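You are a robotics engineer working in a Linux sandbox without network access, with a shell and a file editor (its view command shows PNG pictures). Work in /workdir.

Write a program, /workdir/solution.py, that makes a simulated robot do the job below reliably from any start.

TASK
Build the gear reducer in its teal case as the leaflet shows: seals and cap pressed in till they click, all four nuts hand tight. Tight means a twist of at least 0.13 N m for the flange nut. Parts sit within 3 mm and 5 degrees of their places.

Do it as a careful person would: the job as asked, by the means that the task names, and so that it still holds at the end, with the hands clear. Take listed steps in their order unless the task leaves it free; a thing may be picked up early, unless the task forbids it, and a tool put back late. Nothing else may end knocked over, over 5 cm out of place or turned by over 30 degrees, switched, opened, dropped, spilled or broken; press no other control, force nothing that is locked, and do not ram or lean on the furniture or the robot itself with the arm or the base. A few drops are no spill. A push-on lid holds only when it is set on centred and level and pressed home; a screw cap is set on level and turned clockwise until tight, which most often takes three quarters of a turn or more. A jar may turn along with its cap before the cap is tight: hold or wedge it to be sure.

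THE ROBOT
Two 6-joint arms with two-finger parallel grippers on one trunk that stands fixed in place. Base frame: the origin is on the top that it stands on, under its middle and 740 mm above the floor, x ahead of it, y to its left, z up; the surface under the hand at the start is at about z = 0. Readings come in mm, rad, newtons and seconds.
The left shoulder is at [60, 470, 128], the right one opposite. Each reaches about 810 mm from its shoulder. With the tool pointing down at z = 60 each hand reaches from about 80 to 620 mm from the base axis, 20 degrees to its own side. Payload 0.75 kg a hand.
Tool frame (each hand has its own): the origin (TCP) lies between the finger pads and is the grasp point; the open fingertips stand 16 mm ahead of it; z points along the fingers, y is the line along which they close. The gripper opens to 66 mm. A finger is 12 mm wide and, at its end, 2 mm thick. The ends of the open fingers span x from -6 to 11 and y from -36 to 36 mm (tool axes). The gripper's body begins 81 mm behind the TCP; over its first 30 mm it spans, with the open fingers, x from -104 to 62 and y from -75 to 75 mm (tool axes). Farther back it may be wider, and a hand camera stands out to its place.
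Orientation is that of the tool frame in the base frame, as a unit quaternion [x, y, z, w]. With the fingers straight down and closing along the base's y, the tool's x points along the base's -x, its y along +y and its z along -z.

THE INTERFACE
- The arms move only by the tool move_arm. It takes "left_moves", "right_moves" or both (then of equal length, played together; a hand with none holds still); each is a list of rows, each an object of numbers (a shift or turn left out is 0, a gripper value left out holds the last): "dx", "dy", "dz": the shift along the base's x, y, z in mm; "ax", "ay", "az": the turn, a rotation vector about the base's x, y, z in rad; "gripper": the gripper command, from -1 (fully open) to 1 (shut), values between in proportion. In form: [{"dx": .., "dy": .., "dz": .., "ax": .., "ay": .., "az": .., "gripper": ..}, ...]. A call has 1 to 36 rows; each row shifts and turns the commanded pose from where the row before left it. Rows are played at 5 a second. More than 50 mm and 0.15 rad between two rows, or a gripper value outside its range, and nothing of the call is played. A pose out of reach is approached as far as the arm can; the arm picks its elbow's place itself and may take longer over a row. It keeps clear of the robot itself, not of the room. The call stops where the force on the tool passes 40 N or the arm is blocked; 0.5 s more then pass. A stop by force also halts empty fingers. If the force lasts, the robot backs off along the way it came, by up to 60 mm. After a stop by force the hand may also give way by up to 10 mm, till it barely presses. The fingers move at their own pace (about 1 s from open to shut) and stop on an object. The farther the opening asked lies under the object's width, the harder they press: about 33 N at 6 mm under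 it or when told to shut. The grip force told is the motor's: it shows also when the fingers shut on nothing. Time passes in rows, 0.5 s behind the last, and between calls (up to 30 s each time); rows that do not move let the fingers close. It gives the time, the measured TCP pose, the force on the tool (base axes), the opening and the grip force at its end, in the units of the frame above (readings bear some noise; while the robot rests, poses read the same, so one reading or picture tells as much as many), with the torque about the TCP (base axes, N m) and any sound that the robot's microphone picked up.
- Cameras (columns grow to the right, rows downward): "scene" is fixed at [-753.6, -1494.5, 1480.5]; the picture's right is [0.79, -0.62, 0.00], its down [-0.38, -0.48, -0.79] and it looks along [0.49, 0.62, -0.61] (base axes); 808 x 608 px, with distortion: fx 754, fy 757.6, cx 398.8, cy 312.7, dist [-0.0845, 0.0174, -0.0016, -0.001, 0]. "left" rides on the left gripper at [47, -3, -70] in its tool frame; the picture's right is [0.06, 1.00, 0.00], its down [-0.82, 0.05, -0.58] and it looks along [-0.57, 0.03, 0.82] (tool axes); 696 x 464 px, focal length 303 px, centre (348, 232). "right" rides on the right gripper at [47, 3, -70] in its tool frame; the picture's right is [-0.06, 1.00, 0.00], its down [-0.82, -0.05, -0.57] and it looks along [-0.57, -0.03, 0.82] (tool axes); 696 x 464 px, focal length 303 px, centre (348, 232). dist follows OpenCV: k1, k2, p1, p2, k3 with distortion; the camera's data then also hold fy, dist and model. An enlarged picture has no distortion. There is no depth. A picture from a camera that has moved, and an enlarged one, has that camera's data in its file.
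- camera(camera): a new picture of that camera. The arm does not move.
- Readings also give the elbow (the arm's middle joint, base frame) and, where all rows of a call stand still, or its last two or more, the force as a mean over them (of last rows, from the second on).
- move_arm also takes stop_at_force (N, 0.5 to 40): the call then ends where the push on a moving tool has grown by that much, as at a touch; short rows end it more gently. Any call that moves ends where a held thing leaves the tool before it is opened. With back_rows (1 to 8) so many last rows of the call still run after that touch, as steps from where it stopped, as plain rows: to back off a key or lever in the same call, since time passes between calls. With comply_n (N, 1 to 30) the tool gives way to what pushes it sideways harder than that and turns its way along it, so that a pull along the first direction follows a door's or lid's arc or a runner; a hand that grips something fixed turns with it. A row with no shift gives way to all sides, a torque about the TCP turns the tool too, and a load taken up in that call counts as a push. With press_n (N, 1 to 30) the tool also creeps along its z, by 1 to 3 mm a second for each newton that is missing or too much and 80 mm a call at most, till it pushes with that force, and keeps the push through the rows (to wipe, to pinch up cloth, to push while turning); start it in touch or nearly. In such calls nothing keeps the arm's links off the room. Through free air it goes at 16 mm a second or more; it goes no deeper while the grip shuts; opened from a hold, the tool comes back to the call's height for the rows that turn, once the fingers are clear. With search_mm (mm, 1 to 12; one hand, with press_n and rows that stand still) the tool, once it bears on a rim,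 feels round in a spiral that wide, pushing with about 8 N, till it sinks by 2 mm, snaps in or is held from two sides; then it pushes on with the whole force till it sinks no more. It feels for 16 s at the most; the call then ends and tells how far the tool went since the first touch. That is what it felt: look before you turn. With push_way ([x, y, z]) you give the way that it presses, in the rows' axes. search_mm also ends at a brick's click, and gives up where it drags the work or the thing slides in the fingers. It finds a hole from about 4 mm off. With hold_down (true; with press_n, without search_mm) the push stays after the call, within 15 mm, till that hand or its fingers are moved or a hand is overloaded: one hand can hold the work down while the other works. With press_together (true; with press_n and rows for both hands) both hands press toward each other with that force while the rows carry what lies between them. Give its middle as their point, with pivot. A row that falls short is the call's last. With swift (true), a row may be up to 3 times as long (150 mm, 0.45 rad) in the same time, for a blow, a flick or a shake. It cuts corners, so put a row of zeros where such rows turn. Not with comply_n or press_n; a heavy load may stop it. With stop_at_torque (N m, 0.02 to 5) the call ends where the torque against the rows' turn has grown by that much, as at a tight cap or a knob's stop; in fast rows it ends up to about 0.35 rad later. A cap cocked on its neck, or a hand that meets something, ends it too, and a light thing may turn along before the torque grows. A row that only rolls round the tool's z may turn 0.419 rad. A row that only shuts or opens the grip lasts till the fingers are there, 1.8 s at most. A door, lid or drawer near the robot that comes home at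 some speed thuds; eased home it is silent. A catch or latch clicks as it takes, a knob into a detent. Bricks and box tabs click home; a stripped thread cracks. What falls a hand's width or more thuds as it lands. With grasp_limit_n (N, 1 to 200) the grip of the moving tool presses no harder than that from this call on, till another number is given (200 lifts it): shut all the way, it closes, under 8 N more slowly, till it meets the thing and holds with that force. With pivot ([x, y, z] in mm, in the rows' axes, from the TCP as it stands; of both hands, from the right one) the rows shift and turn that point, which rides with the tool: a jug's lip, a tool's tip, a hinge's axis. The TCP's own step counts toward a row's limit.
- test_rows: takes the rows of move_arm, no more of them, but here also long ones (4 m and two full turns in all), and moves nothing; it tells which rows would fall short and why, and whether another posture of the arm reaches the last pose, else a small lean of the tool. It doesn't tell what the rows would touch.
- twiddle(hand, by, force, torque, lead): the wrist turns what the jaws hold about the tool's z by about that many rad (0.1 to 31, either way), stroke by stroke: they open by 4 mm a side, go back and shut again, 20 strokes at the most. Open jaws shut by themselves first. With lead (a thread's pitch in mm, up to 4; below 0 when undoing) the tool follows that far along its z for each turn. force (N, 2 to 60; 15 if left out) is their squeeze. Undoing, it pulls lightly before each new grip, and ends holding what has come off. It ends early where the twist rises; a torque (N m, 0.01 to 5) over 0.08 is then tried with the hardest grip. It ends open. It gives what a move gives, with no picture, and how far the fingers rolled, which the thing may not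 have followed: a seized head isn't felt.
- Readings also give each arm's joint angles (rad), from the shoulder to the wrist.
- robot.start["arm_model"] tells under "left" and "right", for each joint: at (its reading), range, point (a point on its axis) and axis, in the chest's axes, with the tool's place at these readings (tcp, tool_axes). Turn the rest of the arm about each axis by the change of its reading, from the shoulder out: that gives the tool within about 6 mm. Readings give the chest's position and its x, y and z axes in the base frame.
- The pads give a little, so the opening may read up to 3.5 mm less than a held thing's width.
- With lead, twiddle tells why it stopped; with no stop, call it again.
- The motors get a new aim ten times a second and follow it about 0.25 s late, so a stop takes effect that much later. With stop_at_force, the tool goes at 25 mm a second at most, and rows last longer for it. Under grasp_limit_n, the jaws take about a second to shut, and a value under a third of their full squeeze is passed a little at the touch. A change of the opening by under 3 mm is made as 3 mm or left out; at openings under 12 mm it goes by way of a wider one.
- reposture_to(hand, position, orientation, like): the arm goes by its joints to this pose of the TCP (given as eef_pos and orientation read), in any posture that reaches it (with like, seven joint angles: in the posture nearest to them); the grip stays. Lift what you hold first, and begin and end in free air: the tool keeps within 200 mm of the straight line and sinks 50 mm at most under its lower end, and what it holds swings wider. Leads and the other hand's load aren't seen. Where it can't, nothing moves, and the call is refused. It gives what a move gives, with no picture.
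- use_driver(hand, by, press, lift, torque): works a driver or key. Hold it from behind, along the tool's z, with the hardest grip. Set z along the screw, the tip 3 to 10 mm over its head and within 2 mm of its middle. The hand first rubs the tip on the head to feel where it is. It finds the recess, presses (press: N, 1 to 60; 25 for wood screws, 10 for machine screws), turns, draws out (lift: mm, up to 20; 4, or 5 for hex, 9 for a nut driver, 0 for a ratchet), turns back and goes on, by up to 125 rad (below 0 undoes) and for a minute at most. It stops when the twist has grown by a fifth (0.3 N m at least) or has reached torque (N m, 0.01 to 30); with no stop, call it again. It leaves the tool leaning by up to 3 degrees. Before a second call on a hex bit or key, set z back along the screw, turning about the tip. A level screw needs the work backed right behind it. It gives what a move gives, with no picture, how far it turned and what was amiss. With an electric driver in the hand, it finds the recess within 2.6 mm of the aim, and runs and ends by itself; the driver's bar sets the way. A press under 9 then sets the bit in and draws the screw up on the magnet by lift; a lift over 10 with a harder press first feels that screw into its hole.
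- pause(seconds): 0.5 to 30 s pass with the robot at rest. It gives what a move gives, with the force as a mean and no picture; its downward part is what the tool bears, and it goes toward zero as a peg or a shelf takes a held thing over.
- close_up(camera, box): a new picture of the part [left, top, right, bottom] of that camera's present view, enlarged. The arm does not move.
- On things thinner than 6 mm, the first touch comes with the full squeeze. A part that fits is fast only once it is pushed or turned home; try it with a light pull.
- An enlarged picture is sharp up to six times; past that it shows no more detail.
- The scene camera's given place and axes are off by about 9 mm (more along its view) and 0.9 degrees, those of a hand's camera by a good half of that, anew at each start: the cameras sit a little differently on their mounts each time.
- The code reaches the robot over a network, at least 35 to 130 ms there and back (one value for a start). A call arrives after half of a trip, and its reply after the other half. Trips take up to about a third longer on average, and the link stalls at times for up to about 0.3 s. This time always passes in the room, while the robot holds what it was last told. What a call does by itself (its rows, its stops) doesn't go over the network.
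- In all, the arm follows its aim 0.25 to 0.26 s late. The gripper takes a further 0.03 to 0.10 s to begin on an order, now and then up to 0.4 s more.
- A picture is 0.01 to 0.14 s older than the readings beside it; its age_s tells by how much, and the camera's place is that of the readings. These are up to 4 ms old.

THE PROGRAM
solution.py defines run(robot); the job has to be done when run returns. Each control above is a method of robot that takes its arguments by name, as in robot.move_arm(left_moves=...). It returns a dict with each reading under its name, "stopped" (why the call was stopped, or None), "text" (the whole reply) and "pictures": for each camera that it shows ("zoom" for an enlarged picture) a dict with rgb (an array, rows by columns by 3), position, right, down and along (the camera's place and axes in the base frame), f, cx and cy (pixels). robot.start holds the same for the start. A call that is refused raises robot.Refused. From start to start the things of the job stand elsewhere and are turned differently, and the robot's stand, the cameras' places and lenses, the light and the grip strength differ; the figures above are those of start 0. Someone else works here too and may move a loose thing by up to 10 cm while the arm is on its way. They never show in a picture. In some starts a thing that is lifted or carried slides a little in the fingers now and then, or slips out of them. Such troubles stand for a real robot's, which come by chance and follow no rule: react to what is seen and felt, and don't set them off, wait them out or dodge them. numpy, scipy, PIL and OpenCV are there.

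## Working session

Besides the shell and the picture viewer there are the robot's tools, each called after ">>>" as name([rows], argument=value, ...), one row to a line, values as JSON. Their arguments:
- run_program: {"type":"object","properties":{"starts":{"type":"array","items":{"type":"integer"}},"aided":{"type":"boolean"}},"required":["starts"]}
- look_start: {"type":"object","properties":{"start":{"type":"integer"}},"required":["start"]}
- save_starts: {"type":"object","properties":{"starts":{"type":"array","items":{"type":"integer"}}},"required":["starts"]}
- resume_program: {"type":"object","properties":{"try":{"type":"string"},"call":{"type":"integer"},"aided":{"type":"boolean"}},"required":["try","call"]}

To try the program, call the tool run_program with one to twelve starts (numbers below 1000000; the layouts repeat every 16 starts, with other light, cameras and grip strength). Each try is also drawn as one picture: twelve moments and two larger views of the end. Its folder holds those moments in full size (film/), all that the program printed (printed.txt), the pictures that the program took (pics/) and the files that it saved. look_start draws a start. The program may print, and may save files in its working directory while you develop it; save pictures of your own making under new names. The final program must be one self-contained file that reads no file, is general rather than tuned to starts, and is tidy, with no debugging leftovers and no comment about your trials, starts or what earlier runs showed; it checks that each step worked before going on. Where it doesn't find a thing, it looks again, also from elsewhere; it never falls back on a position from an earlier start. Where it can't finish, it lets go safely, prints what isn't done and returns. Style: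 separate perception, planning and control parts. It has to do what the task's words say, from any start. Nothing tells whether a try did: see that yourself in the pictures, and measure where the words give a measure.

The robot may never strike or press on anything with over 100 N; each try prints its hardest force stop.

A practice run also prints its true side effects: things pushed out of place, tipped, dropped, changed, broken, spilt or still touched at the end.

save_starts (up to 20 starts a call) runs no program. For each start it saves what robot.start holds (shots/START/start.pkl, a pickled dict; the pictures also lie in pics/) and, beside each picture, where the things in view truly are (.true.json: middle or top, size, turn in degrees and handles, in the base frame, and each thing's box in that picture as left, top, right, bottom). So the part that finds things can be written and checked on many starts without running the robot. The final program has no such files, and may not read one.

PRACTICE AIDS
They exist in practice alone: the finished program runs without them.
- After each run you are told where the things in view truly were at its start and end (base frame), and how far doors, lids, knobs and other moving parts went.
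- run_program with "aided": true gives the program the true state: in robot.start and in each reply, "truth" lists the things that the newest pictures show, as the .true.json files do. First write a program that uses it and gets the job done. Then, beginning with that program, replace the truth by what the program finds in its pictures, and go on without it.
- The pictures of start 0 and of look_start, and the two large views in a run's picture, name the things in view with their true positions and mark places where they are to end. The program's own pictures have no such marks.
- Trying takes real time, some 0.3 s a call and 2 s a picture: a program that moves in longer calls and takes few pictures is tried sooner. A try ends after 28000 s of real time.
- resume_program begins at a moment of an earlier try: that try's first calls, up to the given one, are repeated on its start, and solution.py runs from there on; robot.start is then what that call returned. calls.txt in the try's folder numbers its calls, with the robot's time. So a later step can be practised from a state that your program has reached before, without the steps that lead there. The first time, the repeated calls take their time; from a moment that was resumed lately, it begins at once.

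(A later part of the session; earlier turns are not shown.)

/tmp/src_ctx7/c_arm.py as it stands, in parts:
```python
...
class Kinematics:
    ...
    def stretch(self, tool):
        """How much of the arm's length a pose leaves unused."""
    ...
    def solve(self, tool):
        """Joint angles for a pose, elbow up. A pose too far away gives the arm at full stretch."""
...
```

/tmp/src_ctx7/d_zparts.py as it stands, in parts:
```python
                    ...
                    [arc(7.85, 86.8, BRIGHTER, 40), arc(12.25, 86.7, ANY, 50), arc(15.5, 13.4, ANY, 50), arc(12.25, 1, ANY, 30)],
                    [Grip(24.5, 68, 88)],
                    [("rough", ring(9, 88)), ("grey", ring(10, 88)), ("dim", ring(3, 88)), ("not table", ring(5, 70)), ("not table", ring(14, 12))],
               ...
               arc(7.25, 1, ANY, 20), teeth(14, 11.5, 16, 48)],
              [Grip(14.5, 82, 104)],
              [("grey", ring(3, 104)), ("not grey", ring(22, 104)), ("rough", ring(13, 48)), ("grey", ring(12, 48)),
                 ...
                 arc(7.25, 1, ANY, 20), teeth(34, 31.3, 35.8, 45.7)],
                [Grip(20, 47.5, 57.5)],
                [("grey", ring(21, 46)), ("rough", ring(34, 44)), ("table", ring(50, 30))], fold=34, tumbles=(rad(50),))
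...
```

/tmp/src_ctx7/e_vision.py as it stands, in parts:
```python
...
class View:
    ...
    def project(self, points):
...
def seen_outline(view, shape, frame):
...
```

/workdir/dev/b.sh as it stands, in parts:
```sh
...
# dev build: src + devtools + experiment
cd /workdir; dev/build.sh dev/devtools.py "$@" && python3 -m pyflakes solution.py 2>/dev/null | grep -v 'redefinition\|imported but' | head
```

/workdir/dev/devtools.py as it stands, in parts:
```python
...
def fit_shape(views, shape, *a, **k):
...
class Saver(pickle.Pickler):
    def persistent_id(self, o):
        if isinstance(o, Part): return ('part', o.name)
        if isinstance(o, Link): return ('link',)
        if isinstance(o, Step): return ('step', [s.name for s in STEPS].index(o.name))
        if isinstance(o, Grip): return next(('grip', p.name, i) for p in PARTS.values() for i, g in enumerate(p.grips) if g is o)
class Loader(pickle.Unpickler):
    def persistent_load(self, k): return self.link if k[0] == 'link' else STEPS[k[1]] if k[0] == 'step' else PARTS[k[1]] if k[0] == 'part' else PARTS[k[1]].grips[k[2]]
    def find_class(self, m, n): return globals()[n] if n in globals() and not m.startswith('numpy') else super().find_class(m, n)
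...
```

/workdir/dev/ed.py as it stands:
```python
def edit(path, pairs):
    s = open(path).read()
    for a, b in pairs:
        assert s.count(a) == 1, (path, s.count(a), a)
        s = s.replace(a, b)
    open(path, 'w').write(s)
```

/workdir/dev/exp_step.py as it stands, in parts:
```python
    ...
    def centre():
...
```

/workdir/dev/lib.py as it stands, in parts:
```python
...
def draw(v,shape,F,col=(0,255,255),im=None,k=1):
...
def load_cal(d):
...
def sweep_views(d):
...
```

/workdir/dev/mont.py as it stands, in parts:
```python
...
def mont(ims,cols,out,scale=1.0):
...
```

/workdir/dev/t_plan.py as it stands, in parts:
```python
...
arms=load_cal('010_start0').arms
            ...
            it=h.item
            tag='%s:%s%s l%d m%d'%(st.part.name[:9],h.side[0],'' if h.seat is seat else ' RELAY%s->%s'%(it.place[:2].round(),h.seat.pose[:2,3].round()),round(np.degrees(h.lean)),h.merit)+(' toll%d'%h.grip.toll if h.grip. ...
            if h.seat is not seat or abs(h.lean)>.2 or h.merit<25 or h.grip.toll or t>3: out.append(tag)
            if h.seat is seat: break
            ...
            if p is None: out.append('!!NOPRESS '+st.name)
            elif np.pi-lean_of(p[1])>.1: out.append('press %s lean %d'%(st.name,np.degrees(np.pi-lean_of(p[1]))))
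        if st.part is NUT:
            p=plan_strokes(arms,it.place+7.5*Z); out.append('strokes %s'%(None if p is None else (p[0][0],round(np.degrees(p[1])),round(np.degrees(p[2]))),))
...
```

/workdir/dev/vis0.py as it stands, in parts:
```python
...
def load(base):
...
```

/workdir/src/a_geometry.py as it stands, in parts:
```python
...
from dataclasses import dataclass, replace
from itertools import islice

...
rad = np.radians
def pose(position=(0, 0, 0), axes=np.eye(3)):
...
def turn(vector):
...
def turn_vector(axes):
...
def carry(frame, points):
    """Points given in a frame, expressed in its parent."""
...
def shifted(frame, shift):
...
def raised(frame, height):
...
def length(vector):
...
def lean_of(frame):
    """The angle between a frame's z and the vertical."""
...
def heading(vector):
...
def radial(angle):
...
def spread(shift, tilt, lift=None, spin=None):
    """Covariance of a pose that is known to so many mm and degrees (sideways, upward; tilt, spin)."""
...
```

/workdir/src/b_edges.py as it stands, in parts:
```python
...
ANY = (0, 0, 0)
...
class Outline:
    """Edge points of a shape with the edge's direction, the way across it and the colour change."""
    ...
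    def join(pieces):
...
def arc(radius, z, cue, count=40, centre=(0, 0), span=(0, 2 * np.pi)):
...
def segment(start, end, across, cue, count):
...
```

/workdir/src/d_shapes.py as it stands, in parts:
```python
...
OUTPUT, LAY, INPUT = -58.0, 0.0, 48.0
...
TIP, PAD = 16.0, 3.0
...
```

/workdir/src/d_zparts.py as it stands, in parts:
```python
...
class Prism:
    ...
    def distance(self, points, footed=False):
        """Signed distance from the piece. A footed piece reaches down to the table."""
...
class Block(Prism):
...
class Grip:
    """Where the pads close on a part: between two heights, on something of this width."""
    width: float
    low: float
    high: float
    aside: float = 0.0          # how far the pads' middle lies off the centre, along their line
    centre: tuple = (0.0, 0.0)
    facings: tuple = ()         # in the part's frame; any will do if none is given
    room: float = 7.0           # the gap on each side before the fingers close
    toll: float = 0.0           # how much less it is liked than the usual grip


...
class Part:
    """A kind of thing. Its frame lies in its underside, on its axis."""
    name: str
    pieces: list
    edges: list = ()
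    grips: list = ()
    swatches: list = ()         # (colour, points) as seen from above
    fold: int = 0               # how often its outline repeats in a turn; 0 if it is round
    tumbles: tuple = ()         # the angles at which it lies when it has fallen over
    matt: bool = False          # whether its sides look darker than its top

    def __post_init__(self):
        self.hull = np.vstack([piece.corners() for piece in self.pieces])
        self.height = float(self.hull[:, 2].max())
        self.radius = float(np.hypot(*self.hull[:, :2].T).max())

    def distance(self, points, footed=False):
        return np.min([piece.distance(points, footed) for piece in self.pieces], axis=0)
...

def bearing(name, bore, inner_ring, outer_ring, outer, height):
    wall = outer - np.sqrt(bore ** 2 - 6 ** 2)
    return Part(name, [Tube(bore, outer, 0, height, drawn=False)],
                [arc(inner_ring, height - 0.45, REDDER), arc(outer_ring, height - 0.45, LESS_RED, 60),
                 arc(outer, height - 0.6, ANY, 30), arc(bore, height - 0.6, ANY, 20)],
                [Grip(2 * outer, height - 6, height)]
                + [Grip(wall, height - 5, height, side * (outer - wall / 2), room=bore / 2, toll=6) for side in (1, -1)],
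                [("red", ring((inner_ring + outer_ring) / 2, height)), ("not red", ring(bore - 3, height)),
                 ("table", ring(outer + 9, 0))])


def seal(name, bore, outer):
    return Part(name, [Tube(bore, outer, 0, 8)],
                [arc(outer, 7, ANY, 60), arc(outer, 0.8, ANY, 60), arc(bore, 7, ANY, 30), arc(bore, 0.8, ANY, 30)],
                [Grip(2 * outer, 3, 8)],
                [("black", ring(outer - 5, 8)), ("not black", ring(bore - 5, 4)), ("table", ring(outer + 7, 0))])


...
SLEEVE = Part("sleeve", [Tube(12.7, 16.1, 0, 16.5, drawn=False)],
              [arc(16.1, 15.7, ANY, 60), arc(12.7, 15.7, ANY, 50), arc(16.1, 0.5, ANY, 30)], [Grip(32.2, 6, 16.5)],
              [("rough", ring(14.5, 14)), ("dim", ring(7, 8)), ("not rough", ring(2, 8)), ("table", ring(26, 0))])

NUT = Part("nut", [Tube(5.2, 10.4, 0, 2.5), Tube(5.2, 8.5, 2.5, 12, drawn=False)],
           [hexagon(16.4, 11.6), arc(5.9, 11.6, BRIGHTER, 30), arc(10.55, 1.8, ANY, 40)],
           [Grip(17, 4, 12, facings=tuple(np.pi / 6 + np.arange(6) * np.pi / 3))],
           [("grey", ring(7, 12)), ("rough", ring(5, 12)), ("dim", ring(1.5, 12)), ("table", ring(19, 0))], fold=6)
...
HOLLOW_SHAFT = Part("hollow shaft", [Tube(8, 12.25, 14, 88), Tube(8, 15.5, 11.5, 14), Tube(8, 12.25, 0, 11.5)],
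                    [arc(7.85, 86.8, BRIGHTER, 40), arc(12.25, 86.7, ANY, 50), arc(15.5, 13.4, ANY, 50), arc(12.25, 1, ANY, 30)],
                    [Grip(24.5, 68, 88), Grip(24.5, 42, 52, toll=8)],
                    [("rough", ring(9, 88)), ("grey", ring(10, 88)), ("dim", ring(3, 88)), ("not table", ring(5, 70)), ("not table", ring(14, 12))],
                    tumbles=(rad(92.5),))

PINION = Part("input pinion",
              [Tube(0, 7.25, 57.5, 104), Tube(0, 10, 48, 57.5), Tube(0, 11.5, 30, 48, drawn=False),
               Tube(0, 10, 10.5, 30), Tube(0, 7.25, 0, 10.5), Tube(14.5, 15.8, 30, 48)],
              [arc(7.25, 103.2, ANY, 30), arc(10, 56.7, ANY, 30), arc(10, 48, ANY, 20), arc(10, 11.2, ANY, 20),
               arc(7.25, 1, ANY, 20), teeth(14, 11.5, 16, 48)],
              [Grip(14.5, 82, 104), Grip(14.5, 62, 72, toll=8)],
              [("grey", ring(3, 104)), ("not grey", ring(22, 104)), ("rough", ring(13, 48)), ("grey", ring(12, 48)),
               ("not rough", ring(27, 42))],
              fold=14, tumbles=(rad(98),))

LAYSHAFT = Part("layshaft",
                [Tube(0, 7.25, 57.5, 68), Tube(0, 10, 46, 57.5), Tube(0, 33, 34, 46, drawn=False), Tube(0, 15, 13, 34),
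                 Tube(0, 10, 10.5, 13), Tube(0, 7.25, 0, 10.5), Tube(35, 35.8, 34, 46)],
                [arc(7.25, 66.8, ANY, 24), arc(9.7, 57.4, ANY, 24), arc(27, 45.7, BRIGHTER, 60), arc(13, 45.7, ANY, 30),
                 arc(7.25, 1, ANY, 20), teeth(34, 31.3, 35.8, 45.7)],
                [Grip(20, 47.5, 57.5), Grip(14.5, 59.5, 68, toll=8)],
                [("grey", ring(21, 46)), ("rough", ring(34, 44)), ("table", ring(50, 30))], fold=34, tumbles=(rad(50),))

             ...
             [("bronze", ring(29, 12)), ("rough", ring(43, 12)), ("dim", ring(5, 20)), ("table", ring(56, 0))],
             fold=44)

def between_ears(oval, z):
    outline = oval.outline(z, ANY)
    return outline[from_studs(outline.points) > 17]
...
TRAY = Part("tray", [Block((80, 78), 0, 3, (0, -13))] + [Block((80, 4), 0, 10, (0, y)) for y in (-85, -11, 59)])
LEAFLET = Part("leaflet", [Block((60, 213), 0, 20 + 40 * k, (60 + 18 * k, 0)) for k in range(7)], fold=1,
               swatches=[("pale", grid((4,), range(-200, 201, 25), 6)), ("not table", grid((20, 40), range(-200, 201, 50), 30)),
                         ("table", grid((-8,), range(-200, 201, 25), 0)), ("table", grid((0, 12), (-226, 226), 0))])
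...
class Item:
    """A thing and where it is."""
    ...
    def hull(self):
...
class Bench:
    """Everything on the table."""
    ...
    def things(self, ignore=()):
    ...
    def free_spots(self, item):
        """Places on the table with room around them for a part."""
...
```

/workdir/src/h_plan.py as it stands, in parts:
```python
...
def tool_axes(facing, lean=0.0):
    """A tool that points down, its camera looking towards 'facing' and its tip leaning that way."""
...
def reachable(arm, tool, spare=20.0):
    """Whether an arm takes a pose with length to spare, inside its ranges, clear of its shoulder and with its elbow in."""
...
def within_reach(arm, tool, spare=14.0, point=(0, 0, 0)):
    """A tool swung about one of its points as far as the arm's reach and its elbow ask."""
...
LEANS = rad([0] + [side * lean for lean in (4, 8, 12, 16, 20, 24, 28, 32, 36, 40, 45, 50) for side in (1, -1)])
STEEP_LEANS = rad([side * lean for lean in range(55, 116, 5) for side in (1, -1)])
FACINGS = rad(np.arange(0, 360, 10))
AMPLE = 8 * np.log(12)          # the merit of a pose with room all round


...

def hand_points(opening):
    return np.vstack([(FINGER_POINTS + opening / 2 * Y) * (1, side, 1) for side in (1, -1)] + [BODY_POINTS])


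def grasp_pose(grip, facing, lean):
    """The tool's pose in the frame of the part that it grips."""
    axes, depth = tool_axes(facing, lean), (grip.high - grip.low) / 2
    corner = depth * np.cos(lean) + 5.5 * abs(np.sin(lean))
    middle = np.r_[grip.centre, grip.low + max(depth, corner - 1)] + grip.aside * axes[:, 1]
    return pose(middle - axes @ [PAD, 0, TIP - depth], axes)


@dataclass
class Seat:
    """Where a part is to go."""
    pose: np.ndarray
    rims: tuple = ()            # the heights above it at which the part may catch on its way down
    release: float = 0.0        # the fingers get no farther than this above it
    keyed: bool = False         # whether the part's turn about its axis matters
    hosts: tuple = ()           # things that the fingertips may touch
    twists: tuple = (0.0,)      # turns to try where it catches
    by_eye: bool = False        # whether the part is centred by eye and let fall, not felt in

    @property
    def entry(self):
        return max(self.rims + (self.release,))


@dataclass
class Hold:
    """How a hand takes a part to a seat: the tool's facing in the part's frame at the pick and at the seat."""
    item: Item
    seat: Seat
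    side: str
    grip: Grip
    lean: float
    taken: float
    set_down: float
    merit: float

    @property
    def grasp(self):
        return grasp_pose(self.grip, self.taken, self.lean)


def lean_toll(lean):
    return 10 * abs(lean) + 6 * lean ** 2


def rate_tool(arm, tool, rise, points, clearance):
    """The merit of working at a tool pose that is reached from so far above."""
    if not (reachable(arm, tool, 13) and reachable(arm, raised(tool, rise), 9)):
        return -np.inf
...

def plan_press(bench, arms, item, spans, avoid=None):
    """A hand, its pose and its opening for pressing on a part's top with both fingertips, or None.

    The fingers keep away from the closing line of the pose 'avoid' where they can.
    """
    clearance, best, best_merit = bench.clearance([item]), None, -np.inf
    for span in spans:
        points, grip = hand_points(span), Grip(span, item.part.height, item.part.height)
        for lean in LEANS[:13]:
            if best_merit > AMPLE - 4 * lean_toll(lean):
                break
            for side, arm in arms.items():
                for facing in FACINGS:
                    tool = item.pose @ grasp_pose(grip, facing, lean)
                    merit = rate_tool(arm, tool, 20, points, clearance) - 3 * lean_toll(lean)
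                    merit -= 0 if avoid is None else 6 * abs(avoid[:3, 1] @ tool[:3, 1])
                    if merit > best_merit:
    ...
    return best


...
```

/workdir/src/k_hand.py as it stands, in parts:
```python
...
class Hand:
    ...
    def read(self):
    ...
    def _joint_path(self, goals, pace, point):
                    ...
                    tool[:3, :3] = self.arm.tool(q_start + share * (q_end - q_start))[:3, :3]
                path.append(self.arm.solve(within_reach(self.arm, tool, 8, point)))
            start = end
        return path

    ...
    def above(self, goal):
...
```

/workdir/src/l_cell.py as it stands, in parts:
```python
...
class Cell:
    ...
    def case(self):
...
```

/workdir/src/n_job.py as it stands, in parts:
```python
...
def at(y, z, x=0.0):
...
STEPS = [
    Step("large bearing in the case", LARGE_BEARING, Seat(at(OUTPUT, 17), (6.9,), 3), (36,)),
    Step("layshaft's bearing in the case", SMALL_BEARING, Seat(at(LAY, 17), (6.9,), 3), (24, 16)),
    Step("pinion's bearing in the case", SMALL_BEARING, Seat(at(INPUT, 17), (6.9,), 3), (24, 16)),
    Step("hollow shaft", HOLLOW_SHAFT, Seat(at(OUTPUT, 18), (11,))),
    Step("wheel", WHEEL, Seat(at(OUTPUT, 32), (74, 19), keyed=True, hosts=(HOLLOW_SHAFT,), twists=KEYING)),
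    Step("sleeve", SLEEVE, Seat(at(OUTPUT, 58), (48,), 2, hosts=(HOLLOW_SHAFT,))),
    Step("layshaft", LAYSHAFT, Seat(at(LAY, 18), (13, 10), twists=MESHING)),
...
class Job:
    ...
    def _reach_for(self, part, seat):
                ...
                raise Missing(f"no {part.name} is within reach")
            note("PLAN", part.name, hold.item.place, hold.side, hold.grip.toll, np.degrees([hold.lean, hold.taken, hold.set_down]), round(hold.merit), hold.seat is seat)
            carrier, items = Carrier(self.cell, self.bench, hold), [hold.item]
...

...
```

```bash
cd /workdir; cat > /tmp/e.py <<'EOF'
exec(open('/workdir/dev/ed.py').read())
s=open('src/h_plan.py').read()
a=s.index('def grasp_pose('); b=s.index('@dataclass\nclass Seat')
s=s[:a]+'''def grasp_pose(grip, facing, lean, roll=0.0):
    """The tool's pose in the frame of the part that it grips. A roll puts one pad higher than the other."""
    axes, depth = turn(roll * radial(facing)) @ tool_axes(facing, lean), (grip.high - grip.low) / 2
    corner = depth * np.cos(lean) + 5.5 * abs(np.sin(lean))
    middle = np.r_[grip.centre, grip.low + max(depth, corner - 1)] + grip.aside * radial(facing + np.pi / 2)
    return pose(middle - axes @ [PAD, 0, TIP - depth], axes)


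'''+s[b:]
a=s.index('@dataclass\nclass Hold'); b=s.index('def plan_press(')
s=s[:a]+'''@dataclass
class Hold:
    """How a hand takes a part to a seat: the tool's facing in the part's frame at the pick and at the seat."""
    item: Item
    seat: Seat
    side: str
    grip: Grip
    slant: tuple                # the tool's lean and roll on the part
    taken: float
    set_down: float
    merit: float

    @property
    def grasp(self):
        return grasp_pose(self.grip, self.taken, *self.slant)


def lean_toll(lean):
    return 10 * abs(lean) + 6 * lean ** 2


def rate_tool(arm, tool, rise, points, clearance):
    """The merit of working at a tool pose that is reached from so far above."""
    if not (reachable(arm, tool, 9) and reachable(arm, raised(tool, rise), 5)):
        return -np.inf
    points = carry(tool, points)
    room = clearance(points)
    if room < 1.0 or points[:, 2].min() < -1.0:
        return -np.inf
    return (8 * np.log(room) - 0.003 * max(0.0, 50 - arm.stretch(tool)) ** 2 - 0.8 * arm.solve(tool)[5] ** 2
            - lean_toll(np.pi - lean_of(tool)))


def best_of(holds):
    return max(filter(None, holds), key=lambda hold: hold.merit, default=None)


class MovePlanner:
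    """Finds ways to move one part."""

    def __init__(self, bench, arms, item):
        self.bench, self.arms, self.item = bench, arms, item
        self.clearance, self.rated = bench.clearance([item]), {}

    def _facings(self, grip):
        if not self.item.upright:
            return heading(self.item.pose[2, :3]) + np.array([0, np.pi])
        return np.array(grip.facings) if grip.facings else FACINGS

    def _slants(self, grip, rolls):
        """The leans and rolls at which a grip can be used, the least awkward first, each with its toll."""
        if self.item.upright:
            slants = [(2 * lean_toll(np.hypot(lean, roll)) + ROLL_TOLL * abs(roll), (lean, roll)) for lean in LEANS for roll in rolls]
            return sorted(slants)
        fingers = hand_points(grip.width + 3)
        return [(0.0, (lean, 0.0)) for lean in np.r_[LEANS, STEEP_LEANS]
                if self.item.part.distance(carry(grasp_pose(grip, 0, lean), fingers)).min() > 0.3]

    def _picks(self, side, grip, slant):
        """The merit of picking the part up, for each facing."""
        if (side, grip, slant) not in self.rated:
            fingers = hand_points(grip.width + 2 * grip.room)
            self.rated[side, grip, slant] = np.array([
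                rate_tool(self.arms[side], self.item.pose @ grasp_pose(grip, facing, *slant), 25, fingers, self.clearance)
                for facing in self._facings(grip)])
        return self.rated[side, grip, slant]

    def direct(self, seat, rolls=(0.0,)):
        """The best way for one hand to take the part to a seat, or None."""
        clearance, best = self.bench.clearance([self.item, *seat.hosts]), None
        for grip in self.item.part.grips:
            fingers, takes = hand_points(grip.width + 3), self._facings(grip)
            sets = takes if seat.keyed else FACINGS
            for toll, slant in self._slants(grip, rolls):
                for side, arm in self.arms.items():
                    bar = -np.inf if best is None else best.merit + grip.toll
                    if 2 * AMPLE - toll <= bar or self._picks(side, grip, slant).max() + AMPLE <= bar:
                        continue
                    picked = self._picks(side, grip, slant) - ROLL_TOLL * abs(slant[1])
                    placed = np.array([rate_tool(arm, raised(seat.pose, seat.release) @ grasp_pose(grip, facing, *slant),
                                                 seat.entry - seat.release + 10, fingers, clearance) for facing in sets])
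                    take, put = ((picked + placed).argmax(),) * 2 if seat.keyed else (picked.argmax(), placed.argmax())
                    if picked[take] + placed[put] > bar:
                        best = Hold(self.item, seat, side, grip, slant, takes[take], sets[put], picked[take] + placed[put] - grip.toll)
        return best

    def _rests(self, keyed):
        """Poses on bare table between the arms. A shaft that has fallen over is laid down as it lay, only turned."""
        item, spots = self.item, []
        between = np.array([250.0, 0.5 * item.place[1], 0])
        for place in sorted(self.bench.free_spots(item), key=lambda place: length(place - between)):
            if all(length(place - spot) > 55 for spot in spots) and len(spots) < 16:
                spots.append(place)
                for spin in rad(np.arange(0, 360, 45) if keyed else [0]):
                    rest = pose(place, turn(spin * Z))
                    yield rest if item.upright else rest @ shifted(item.pose, -item.middle * (1, 1, 0))

    def by_relay(self, seat):
        """The best way to put the part on a spot of the table from which it can be taken to a seat, or None."""
        keyed, holds = seat.keyed or not self.item.upright, []
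        for rest in self._rests(keyed):
            hold = self.direct(Seat(rest, release=-1.0, keyed=keyed), (0.0,) if keyed else ROLLS)
            onward = hold and MovePlanner(self.bench, self.arms, Item(self.item.part, rest)).direct(seat)
            if onward:
                hold.merit += onward.merit - 2 * AMPLE - RELAY_TOLL
                holds.append(hold)
            if len(holds) >= (8 if keyed else 3):
                break
        return best_of(holds)


def plan_move(bench, arms, items, seat):
    """The next move that brings one of some like parts to a seat or nearer to it, or None."""
    planners = [MovePlanner(bench, arms, item) for item in items]
    best = best_of(planner.direct(seat) for planner in planners)
    if best is None or best.merit < AWKWARD:
        best = best_of([best] + [planner.by_relay(seat) for planner in planners])
    return best


'''+s[b:]
open('src/h_plan.py','w').write(s)
edit('src/h_plan.py', [
('''FACINGS = rad(np.arange(0, 360, 10))
AMPLE = 8 * np.log(12)          # the merit of a pose with room all round
''', '''ROLLS = rad([0, 5, -5, 10, -10, 15, -15])
FACINGS = rad(np.arange(0, 360, 10))
AMPLE = 8 * np.log(12)          # the merit of a pose with room all round
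AWKWARD = 15.0                  # the merit of a move below which a way round by the table is looked for
RELAY_TOLL, ROLL_TOLL = 6.0, 20.0
'''),
('''def hand_points(opening):''', '''@cache
def hand_points(opening):'''),
('''for lean in LEANS[:13]:''', '''for lean in LEANS[abs(LEANS) < 0.45]:'''),
])
edit('src/a_geometry.py', [('from itertools import islice', 'from functools import cache\nfrom itertools import islice')])
edit('src/k_hand.py', [('within_reach(self.arm, tool, 8, point)', 'within_reach(self.arm, tool, 5, point)')])
edit('src/d_zparts.py', [
('''@dataclass
class Grip:''', '''@dataclass(frozen=True)
class Grip:'''),
('''    toll: float = 0.0           # how much''', '''    ease: float = 7.0           # the gap on each side after they have let go
    toll: float = 0.0           # how much'''),
('''def bearing(name, bore, inner_ring, outer_ring, outer, height):
    wall = outer - np.sqrt(bore ** 2 - 6 ** 2)
''', '''def wall_grips(bore, outer, height):
    """Grips on a ring with one finger in its bore, where it must not jam when it opens."""
    chord = np.sqrt(bore ** 2 - 6 ** 2)
    return [Grip(outer - chord, height - 5, height, side * (outer + chord) / 2,
                 room=min(7.0, chord - 0.8), ease=min(7.0, chord - 2.6), toll=6) for side in (1, -1)]


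def bearing(name, bore, inner_ring, outer_ring, outer, height):
'''),
('''                [Grip(2 * outer, height - 6, height)]
                + [Grip(wall, height - 5, height, side * (outer - wall / 2), room=bore / 2, toll=6) for side in (1, -1)],
''', '''                [Grip(2 * outer, height - 6, height)] + wall_grips(bore, outer, height),
'''),
('''                [Grip(2 * outer, 3, 8)],
''', '''                [Grip(2 * outer, 3, 8)] + wall_grips(bore, outer, 8),
'''),
('''arc(16.1, 0.5, ANY, 30)], [Grip(32.2, 6, 16.5)],
''', '''arc(16.1, 0.5, ANY, 30)],
              [Grip(32.2, 6, 16.5)] + wall_grips(12.7, 16.1, 16.5),
'''),
('''facings=tuple(np.pi / 6 + np.arange(6) * np.pi / 3))],''', '''facings=tuple(np.pi / 6 + np.arange(6) * np.pi / 3), room=6),
            Grip(18, 4, 12, room=5, toll=7)],'''),
('''fold=44)

def between''', '''fold=44)


def between'''),
])
edit('src/n_job.py', [('''Seat(at(OUTPUT, 58), (48,), 2, hosts=(HOLLOW_SHAFT,))''', '''Seat(at(OUTPUT, 58), (48,), 2)'''),
('np.degrees([hold.lean, hold.taken', 'np.degrees([*hold.slant, hold.taken')])
EOF
python /tmp/e.py; sed -i "s/round(np.degrees(h.lean))/round(np.degrees(h.slant[0]))/; s/abs(h.lean)>.2 or h.merit<25 or h.grip.toll or t>3/abs(h.slant[0])>.4 or h.merit<20 or t>12/; s/+(' toll%d'/+(' r%d'%np.degrees(h.slant[1]) if h.slant[1] else '')+(' toll%d'/; s/if st.part is NUT:/if st.part is NUT and 0:/; s/elif np.pi-lean_of(p\[1\])>.1:/elif np.pi-lean_of(p[1])>.2:/" dev/t_plan.py
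(OMP_NUM_THREADS=1 python dev/t_plan.py 19 20 21 > /tmp/s1.txt 2>&1 &  OMP_NUM_THREADS=1 python dev/t_plan.py 22 27 18 23 > /tmp/s2.txt 2>&1; wait); cat /tmp/s1.txt /tmp/s2.txt
```

```text
== 19 [409. -11.]
layshaft:r l45 m23; small bea:r RELAY[516.   4.]->[240.  10.] l24 m0 toll6 23s
== 20 [417. -10.]
small bea:l l0 m27 toll6 12s; hollow sh:l l24 m26; wheel:r l24 m19; sleeve:l RELAY[517.  37.]->[240.  10.] l8 m7 r-10 toll6 12s; nut:r RELAY[535. -41.]->[240. -20.] l16 m-13 r5 toll7 12s
== 21 [363.  44.]
small bea:r RELAY[ 377. -256.]->[210. -80.] l0 m21 48s; input pin:r l24 m26; small bea:r l24 m27; small sea:r l24 m22; nut:l l20 m10 toll7 15s
== 22 [366.  -7.]
!!NONE input pinion 6s; gasket:l l12 m18
== 27 [406. -10.]
small bea:l l0 m27 toll6 14s; !!NONE hollow shaft 0s; wheel:l l24 m21; nut:l RELAY[518. -34.]->[240. -20.] l32 m-16 r-10 toll7 14s
== 18 [363. -12.]
sleeve:l RELAY[475.  47.]->[210.  40.] l4 m15 r5 11s; nut:r RELAY[ 472. -105.]->[180. -50.] l4 m16 8s
== 23 [408. -10.]
small bea:r l12 m19 toll6 10s; wheel:l l24 m19; sleeve:l RELAY[517.  59.]->[240.  10.] l-4 m12 r10 8s
```

```bash
cd /workdir; cat > /tmp/t0.py <<'EOF'
exec(open('/workdir/dev/lib.py').read())
PARTS = {v.name: v for v in list(globals().values()) if isinstance(v, Part)}
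arms=load_cal('010_start0').arms
def bench(s):
    D=pickle.load(open(f'/workdir/dev/bench_{s}.pkl','rb'))
    B=Bench(D['case'],[Item(PARTS[n],F) for n,F in D['fx']]); B.loose=[Item(PARTS[n],F) for n,F in D['loose']]; B.bare_spots=D['bare']; return B
EOF
cp /tmp/t0.py dev/blib.py; cat > /tmp/t.py <<'EOF'
exec(open('/workdir/dev/blib.py').read())
B=bench(22); it=[i for i in B.loose if i.part is PINION][0]; P=MovePlanner(B,arms,it); print(it.pose, it.hull[:,2].min())
for g in PINION.grips:
    print(g.low,[round(np.degrees(s[1][0])) for s in P._slants(g,(0,))][-12:])
    for _,sl in P._slants(g,(0,)):
        for f in P._facings(g):
            T=it.pose@grasp_pose(g,f,*sl)
            if abs(sl[0])>1.3 and T[2,2]<-.8:
                p=carry(T,hand_points(g.width+14)); print('  ',round(np.degrees(sl[0])),round(np.degrees(f)),'stretch %.0f'%arms['right'].stretch(T),reachable(arms['right'],T,9),'room %.1f low %.1f'%(P.clearance(p),p[:,2].min()))
EOF
python /tmp/t.py
```

```text
[[  -0.14    0.      0.99  532.32]
 [   0.06    1.      0.   -261.31]
 [  -0.99    0.06   -0.14   22.32]
 [   0.      0.      0.      1.  ]] 0.06567851303145034
82 [90, -90, 95, -95, 100, -100, 105, -105, 110, -110, 115, -115]
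   75 357 stretch -78 False room -48.1 low -2.8
   -75 177 stretch -73 False room -48.1 low -2.8
   80 357 stretch -63 False room -48.1 low -2.7
   -80 177 stretch -57 False room -48.1 low -2.7
   85 357 stretch -47 False room -48.1 low -2.5
   -85 177 stretch -42 False room -48.1 low -2.5
   90 357 stretch -31 False room -48.1 low -2.2
   -90 177 stretch -26 False room -48.0 low -2.2
   95 357 stretch -15 False room -48.0 low -1.8
   -95 177 stretch -9 False room -48.0 low -1.8
   100 357 stretch 2 False room -48.0 low -1.8
   -100 177 stretch 7 False room -48.0 low -1.8
   105 357 stretch 19 True room -48.0 low -2.2
   -105 177 stretch 24 True room -48.0 low -2.2
   110 357 stretch 35 True room -48.0 low -2.5
   -110 177 stretch 41 True room -48.0 low -2.5
   115 357 stretch 52 True room -48.0 low -2.7
   -115 177 stretch 57 True room -44.6 low -2.7
62 [-70, 75, -75, 80, -80, 85, -85, 90, -90, 95, -95, 100]
   75 357 stretch -57 False room -48.1 low 6.2
   -75 177 stretch -52 False room -48.1 low 6.2
   80 357 stretch -41 False room -48.0 low 6.5
   -80 177 stretch -36 False room -48.0 low 6.5
   85 357 stretch -25 False room -48.0 low 6.9
   -85 177 stretch -20 False room -48.0 low 6.9
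   90 357 stretch -9 False room -46.8 low 7.3
   -90 177 stretch -4 False room -46.0 low 7.3
   95 357 stretch 7 False room -44.2 low 7.8
   -95 177 stretch 13 True room -43.9 low 7.8
   100 357 stretch 24 True room -42.2 low 7.8
```

```bash
cd /workdir; cat > /tmp/e.py <<'EOF'
exec(open('/workdir/dev/ed.py').read())
edit('src/d_zparts.py', [
('''    matt: bool = False          # whether''', '''    side_grips: list = ()       # further grips for when it has fallen over
    matt: bool = False          # whether'''),
('''[Grip(14.5, 82, 104), Grip(14.5, 62, 72, toll=8)]''', '''[Grip(14.5, 82, 104)]'''),
('''fold=14, tumbles=(rad(98),))''', '''fold=14, tumbles=(rad(98),),
              side_grips=[Grip(14.5, 90, 98), Grip(14.5, 62, 72), Grip(31, 34, 44, toll=2), Grip(20, 14, 24, toll=4)])'''),
('''[Grip(24.5, 68, 88), Grip(24.5, 42, 52, toll=8)]''', '''[Grip(24.5, 68, 88)]'''),
('''tumbles=(rad(92.5),))''', '''tumbles=(rad(92.5),), side_grips=[Grip(24.5, 74, 84), Grip(24.5, 42, 52)])'''),
('''[Grip(20, 47.5, 57.5), Grip(14.5, 59.5, 68, toll=8)]''', '''[Grip(20, 47.5, 57.5)]'''),
('''fold=34, tumbles=(rad(50),))''', '''fold=34, tumbles=(rad(50),),
                side_grips=[Grip(14.5, 59.5, 68, toll=6)])'''),
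('''    @property
    def hull(self):
        return carry(self.pose, self.part.hull)
''', '''    @property
    def grips(self):
        return self.part.grips if self.upright else [*self.part.grips, *self.part.side_grips]

    @property
    def hull(self):
        return carry(self.pose, self.part.hull)
'''),
])
edit('src/h_plan.py', [('for grip in self.item.part.grips:', 'for grip in self.item.grips:')])
edit('dev/devtools.py', [("enumerate(p.grips) if g is o", "enumerate([*p.grips, *p.side_grips]) if g is o"), ("PARTS[k[1]].grips[k[2]]", "[*PARTS[k[1]].grips, *PARTS[k[1]].side_grips][k[2]]")])
EOF
python /tmp/e.py; cat > /tmp/t.py <<'EOF'
exec(open('/workdir/dev/blib.py').read())
for s,part,y,n in ((22,PINION,INPUT,7),(19,LAYSHAFT,LAY,6)):
    B=bench(s)
    for st in STEPS[:n]:
        it=[i for i in B.loose if i.part is st.part][0]; B.loose.remove(it); it.pose=B.case.pose@st.seat.pose; B.fitted.append(it)
    it=[i for i in B.loose if i.part is part][0]; seat=replace(STEPS[n].seat,pose=B.case.pose@STEPS[n].seat.pose)
    for k in range(2):
        t=time.time(); h=plan_move(B,arms,[it],seat)
        print(h and (h.side,h.grip,np.degrees([*h.slant,h.taken,h.set_down]),h.merit,h.seat.pose[:3,3],h.seat.pose[:3,2], 'tool z',(it.pose@h.grasp)[:3,2],'x',(it.pose@h.grasp)[:3,0]),time.time()-t)
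        if h is None or h.seat is seat: break
        it.pose=h.seat.pose
EOF
python /tmp/t.py
```

```text
None 13.815258502960205
('right', Grip(width=20, low=47.5, high=57.5, aside=0.0, centre=(0.0, 0.0), facings=(), room=7.0, ease=7.0, toll=0.0), array([ 45.  ,   0.  , 356.08,  10.  ]), np.float64(23.7662586410435), array([408.51, -10.67,  18.  ]), array([-0., -0.,  1.]), 'tool z', array([-0.09,  0.02, -1.  ]), 'x', array([-0.98,  0.18,  0.09])) 0.5910978317260742
```

```bash
cd /workdir; cat > /tmp/t.py <<'EOF'
exec(open('/workdir/dev/blib.py').read())
B=bench(22); it=[i for i in B.loose if i.part is PINION][0]; P=MovePlanner(B,arms,it)
print([(i.part.name,i.place,np.degrees(heading(i.pose[:3,0]))) for i in B.fixtures[3:]])
for g in it.grips[2:]:
    print(g.low,[round(np.degrees(s[1][0])) for s in P._slants(g,(0,)) if s[1][0]>0])
    for _,sl in P._slants(g,(0,)):
        for f in P._facings(g):
            T=it.pose@grasp_pose(g,f,*sl)
            if T[2,2]<-.8 and reachable(arms['right'],T,9):
                p=carry(T,hand_points(g.width+14)); w=min(B.things([it]),key=lambda i:i.distance(p,True).min()); print('  ',round(np.degrees(sl[0])),round(np.degrees(f)),'stretch %.0f'%arms['right'].stretch(T),'room %.1f low %.1f'%(P.clearance(p),p[:,2].min()),w.part.name,p[w.distance(p,True).argmin()])
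EOF
python /tmp/t.py; ls start0/pics shots/6/pics
```

```text
[('rack', array([ 452., -284.,    0.]), np.float64(0.0)), ('leaflet', array([518., -20.,   0.]), np.float64(0.0)), ('tray', array([254.38, 358.81,   0.  ]), np.float64(0.4762070308983076))]
62 [4, 8, 12, 16, 20, 24, 28, 32, 36, 40, 45, 50, 55, 60, 65, 70, 75, 80, 85, 90, 95, 100]
   -95 177 stretch 13 room -43.9 low 7.8 leaflet [ 618.78 -185.06   96.1 ]
   100 357 stretch 24 room -42.2 low 7.8 leaflet [ 617.46 -185.06   97.77]
34 [4, 8, 12, 16, 20, 24, 28, 32, 36, 40, 45, 50, 55, 60, 65, 70, 75, 80, 85, 90, 95, 100, 105, 110, 115]
   90 357 stretch 16 room -33.0 low 11.2 leaflet [ 605.  -192.7  103. ]
   -90 177 stretch 21 room -28.2 low 11.2 leaflet [ 607.24 -191.09  111.77]
   95 357 stretch 32 room -26.1 low 11.6 leaflet [ 612.81 -191.07  113.87]
   -95 177 stretch 38 room -25.4 low 11.6 leaflet [ 598.83 -191.11  114.59]
   100 357 stretch 49 room -23.1 low 11.7 leaflet [ 595.66 -200.46  116.86]
   -100 177 stretch 55 room -21.4 low 11.7 leaflet [ 590.46 -211.64   75.65]
   105 357 stretch 66 room -21.4 low 11.3 leaflet [ 590.4  -211.64   77.78]
   -105 177 stretch 71 room -21.3 low 11.3 leaflet [ 585.26 -211.65   77.14]
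   110 357 stretch 83 room -21.3 low 10.9 leaflet [ 577.1  -211.68   77.56]
   -110 177 stretch 88 room -21.3 low 10.9 leaflet [ 579.96 -211.67   78.17]
   115 357 stretch 100 room -20.5 low 10.5 leaflet [ 580.96 -212.47   74.42]
   -115 177 stretch 105 room -20.6 low 10.5 leaflet [ 574.58 -211.69   78.74]
14 [95, 100, 105, 110, 115]
   -85 177 stretch 23 room -23.6 low 13.6 leaflet [ 595.59 -200.46  111.  ]
   -90 177 stretch 39 room -16.5 low 14.0 leaflet [ 588.68 -191.14  123.46]
   95 357 stretch 50 room -21.1 low 14.4 leaflet [ 593.06 -209.8   116.64]
   -95 177 stretch 55 room -15.8 low 14.4 leaflet [ 575.71 -217.18   76.49]
   100 357 stretch 67 room -15.8 low 14.5 leaflet [ 575.84 -217.18   78.61]
   -100 177 stretch 72 room -15.8 low 14.5 leaflet [ 570.66 -217.2    78.42]
   105 357 stretch 83 room -15.8 low 14.1 leaflet [ 570.61 -217.2    80.55]
   -105 177 stretch 89 room -12.0 low 14.1 leaflet [ 566.04 -218.01   73.94]
   110 357 stretch 100 room -12.1 low 13.7 leaflet [ 566.15 -218.01   76.08]
   -110 177 stretch 106 room -9.4 low 13.7 leaflet [ 547.5  -222.27   50.63]
   115 357 stretch 117 room -8.5 low 13.3 leaflet [ 559.85 -224.45   50.63]
   -115 177 stretch 122 room -8.8 low 13.3 leaflet [ 544.81 -222.27   50.21]
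shots/6/pics:
000_left.json
000_left.png
000_left.true.json
000_right.json
000_right.png
000_right.true.json
000_scene.json
000_scene.png
000_scene.true.json

start0/pics:
000_left.json
000_left.png
000_right.json
000_right.png
000_scene.json
000_scene.png
```

```bash
cd /workdir; rm -f pics/a.png; python - <<'EOF'
import cv2
im=cv2.imread('/workdir/shots/6/pics/000_scene.png'); print(im.shape)
cv2.imwrite('/workdir/pics/a.png',cv2.resize(im[170:400,300:620],None,fx=4,fy=4,interpolation=cv2.INTER_CUBIC))
EOF
```

```text
(608, 808, 3)
```

View /workdir/pics/a.png

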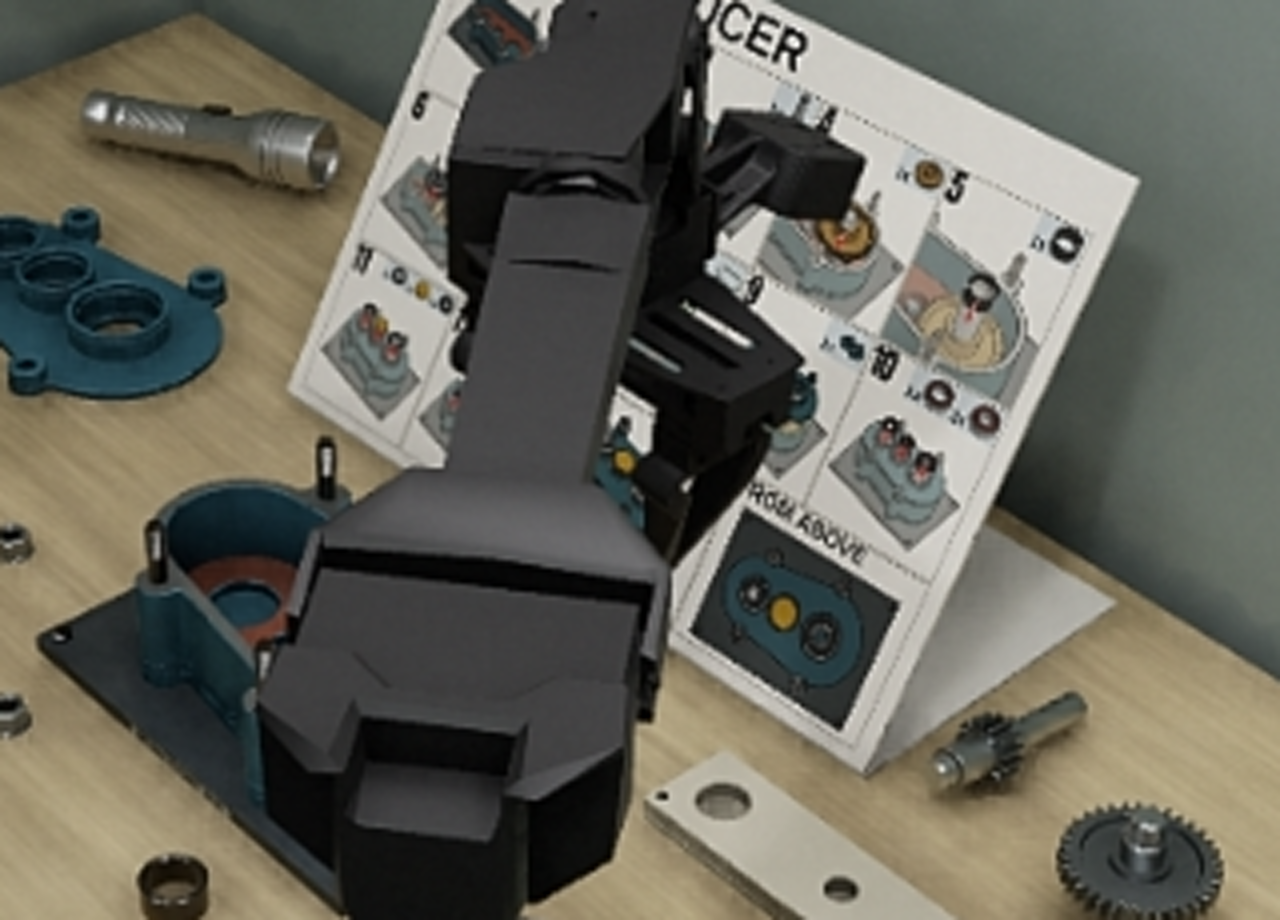

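```bash
cd /workdir; cat > /tmp/t.py <<'EOF'
exec(open('/workdir/dev/blib.py').read())
ims=[]
for s in (22,20,27,26):
    C,V=sweep_views('028_start%d'%s); B=bench(s); L=[i for i in B.fixtures if i.part is LEAFLET][0]
    up=np.array([np.cos(rad(66)),0,np.sin(rad(66))]); res=[]
    for side in (1,-1):
        def shape(eye): return Outline.join([segment([0,side*60,0],[0,side*213,0],-up,ANY,30),segment([0,side*213,0],side*213*Y+110*up,side*Y,ANY,30)])
        vs=[v for v in V if len(seen_outline(v,shape,L.pose))>35]
        best=max((fit_shape(vs,shape,shifted(L.pose,d*Y),spread(8,4,2,1),[8,6,4,3,2,1.5]) for d in (-10,0,10)),key=lambda f:f.matched)
        print(s,side,len(vs),round(best.share,2),'corner',carry(best.pose,side*213*Y)-C.case()[:3,3],np.degrees(turn_vector(best.pose[:3,:3])),'chart',(L.place-C.case()[:3,3])[:2])
        if s in (22,20) and vs:
            v=vs[0]; c=v.project(carry(best.pose,side*213*Y)).astype(int); im=cv2.copyMakeBorder(draw(v,shape,best.pose),200,200,200,200,0); ims.append(im[c[1]+50:c[1]+400,c[0]+25:c[0]+375])
mont(ims,4,'/workdir/pics/a.png',1)
EOF
rm -f pics/a.png; python /tmp/t.py
```

```text
22 1 3 0.55 corner [150.4  193.37 -10.97] [-2.98  2.24  0.64] chart [152.12 -12.53]
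22 -1 2 0.55 corner [ 155.15 -217.01   15.1 ] [-4.    1.84  0.43] chart [152.12 -12.53]
20 1 2 0.61 corner [153.1  203.82   4.13] [ 1.04 -0.56  0.14] chart [155.19  -1.52]
20 -1 3 0.85 corner [ 152.93 -206.25    6.46] [-1.47  4.63 -0.29] chart [155.19  -1.52]
27 1 2 0.85 corner [153.02 203.66   2.16] [ 0.49 -0.35  0.63] chart [154.     1.67]
27 -1 2 0.76 corner [ 150.34 -215.5    10.93] [-2.81 -1.56 -0.44] chart [154.     1.67]
26 1 3 0.67 corner [157.23 193.01   3.12] [0.91 2.18 1.3 ] chart [159.18 -15.44]
26 -1 3 0.91 corner [ 161.79 -229.77    2.89] [-0.75  5.52  0.26] chart [159.18 -15.44]
```

View /workdir/pics/a.png

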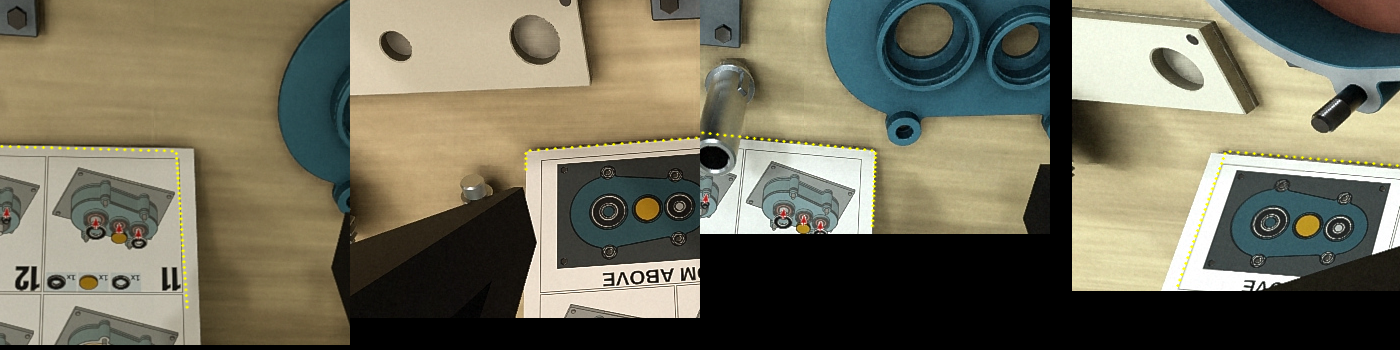

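```bash
cd /workdir; cat > /tmp/e.py <<'EOF'
exec(open('/workdir/dev/ed.py').read())
edit('src/d_zparts.py', [
('''@dataclass
class Wall(Prism):''', '''class Wedge(Block):
    """A block whose top slopes down to the table on the side of -x."""

    def distance(self, points, footed=False):
        run = points[..., 0] - self.centre[0] + self.half[0]
        slope = np.arctan2(self.high, 2 * self.half[0])
        return np.maximum(super().distance(points, footed), (points[..., 2] - 3) * np.cos(slope) - run * np.sin(slope))


@dataclass
class Wall(Prism):'''),
('''[Block((60, 213), 0, 20 + 40 * k, (60 + 18 * k, 0)) for k in range(7)]''', '''[Wedge((58, 213), 0, 275, (57, 0))]'''),
])
edit('src/h_plan.py', [
('''            return heading(self.item.pose[2, :3]) + np.array([0, np.pi])''', '''            return heading(self.item.pose[2, :3]) + rad([half + roll for half in (0, 180) for roll in range(-32, 33, 8)])'''),
])
EOF
python /tmp/e.py; cat > /tmp/t.py <<'EOF'
exec(open('/workdir/dev/blib.py').read())
for s,part,y,n in ((22,PINION,INPUT,7),(19,LAYSHAFT,LAY,6)):
    B=bench(s)
    for st in STEPS[:n]:
        it=[i for i in B.loose if i.part is st.part][0]; B.loose.remove(it); it.pose=B.case.pose@st.seat.pose; B.fitted.append(it)
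    it=[i for i in B.loose if i.part is part][0]; seat=replace(STEPS[n].seat,pose=B.case.pose@STEPS[n].seat.pose)
    for k in range(2):
        t=time.time(); h=plan_move(B,arms,[it],seat)
        print(h and (h.side,h.grip.low,np.degrees([*h.slant,h.taken,h.set_down]),h.merit,h.seat.pose[:3,3],h.seat.pose[:3,2], 'tool z',(it.pose@h.grasp)[:3,2],'x',(it.pose@h.grasp)[:3,0]),time.time()-t)
        if h is None or h.seat is seat: break
        it.pose=h.seat.pose
EOF
python /tmp/t.py
```

```text
('right', 62, array([ 95.  ,   0.  , 388.79, 388.79]), np.float64(-12.89642558620914), array([ 120.15, -251.5 ,   22.32]), array([-0.  ,  0.99, -0.14]), 'tool z', array([-0.03,  0.53, -0.85]), 'x', array([-1.  ,  0.04,  0.06])) 22.59097981452942
('left', 62, array([-55.  ,   0.  , 176.79,  70.  ]), np.float64(12.49219247418543), array([365.55,  40.53,  18.  ]), array([ 0., -0.,  1.]), 'tool z', array([ 0.  , -0.68, -0.73]), 'x', array([-0.  ,  0.73, -0.68])) 28.16159987449646
('right', 47.5, array([ 45.  ,   0.  , 356.08,  10.  ]), np.float64(23.7662586410435), array([408.51, -10.67,  18.  ]), array([-0., -0.,  1.]), 'tool z', array([-0.09,  0.02, -1.  ]), 'x', array([-0.98,  0.18,  0.09])) 0.8780844211578369
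```

```bash
cd /workdir; rm -f pics/a.png; python dev/show.py 040_start16 73-74,110-111 4 0.68; cp pics/a.png /tmp/a1.png;  python dev/show.py 040_start18 124-127 4 0.68; python -c "
import cv2,numpy as np
cv2.imwrite('/workdir/pics/a.png',np.vstack([cv2.imread('/tmp/a1.png'),cv2.imread('/workdir/pics/a.png')]))"
```

```text
4
4
```

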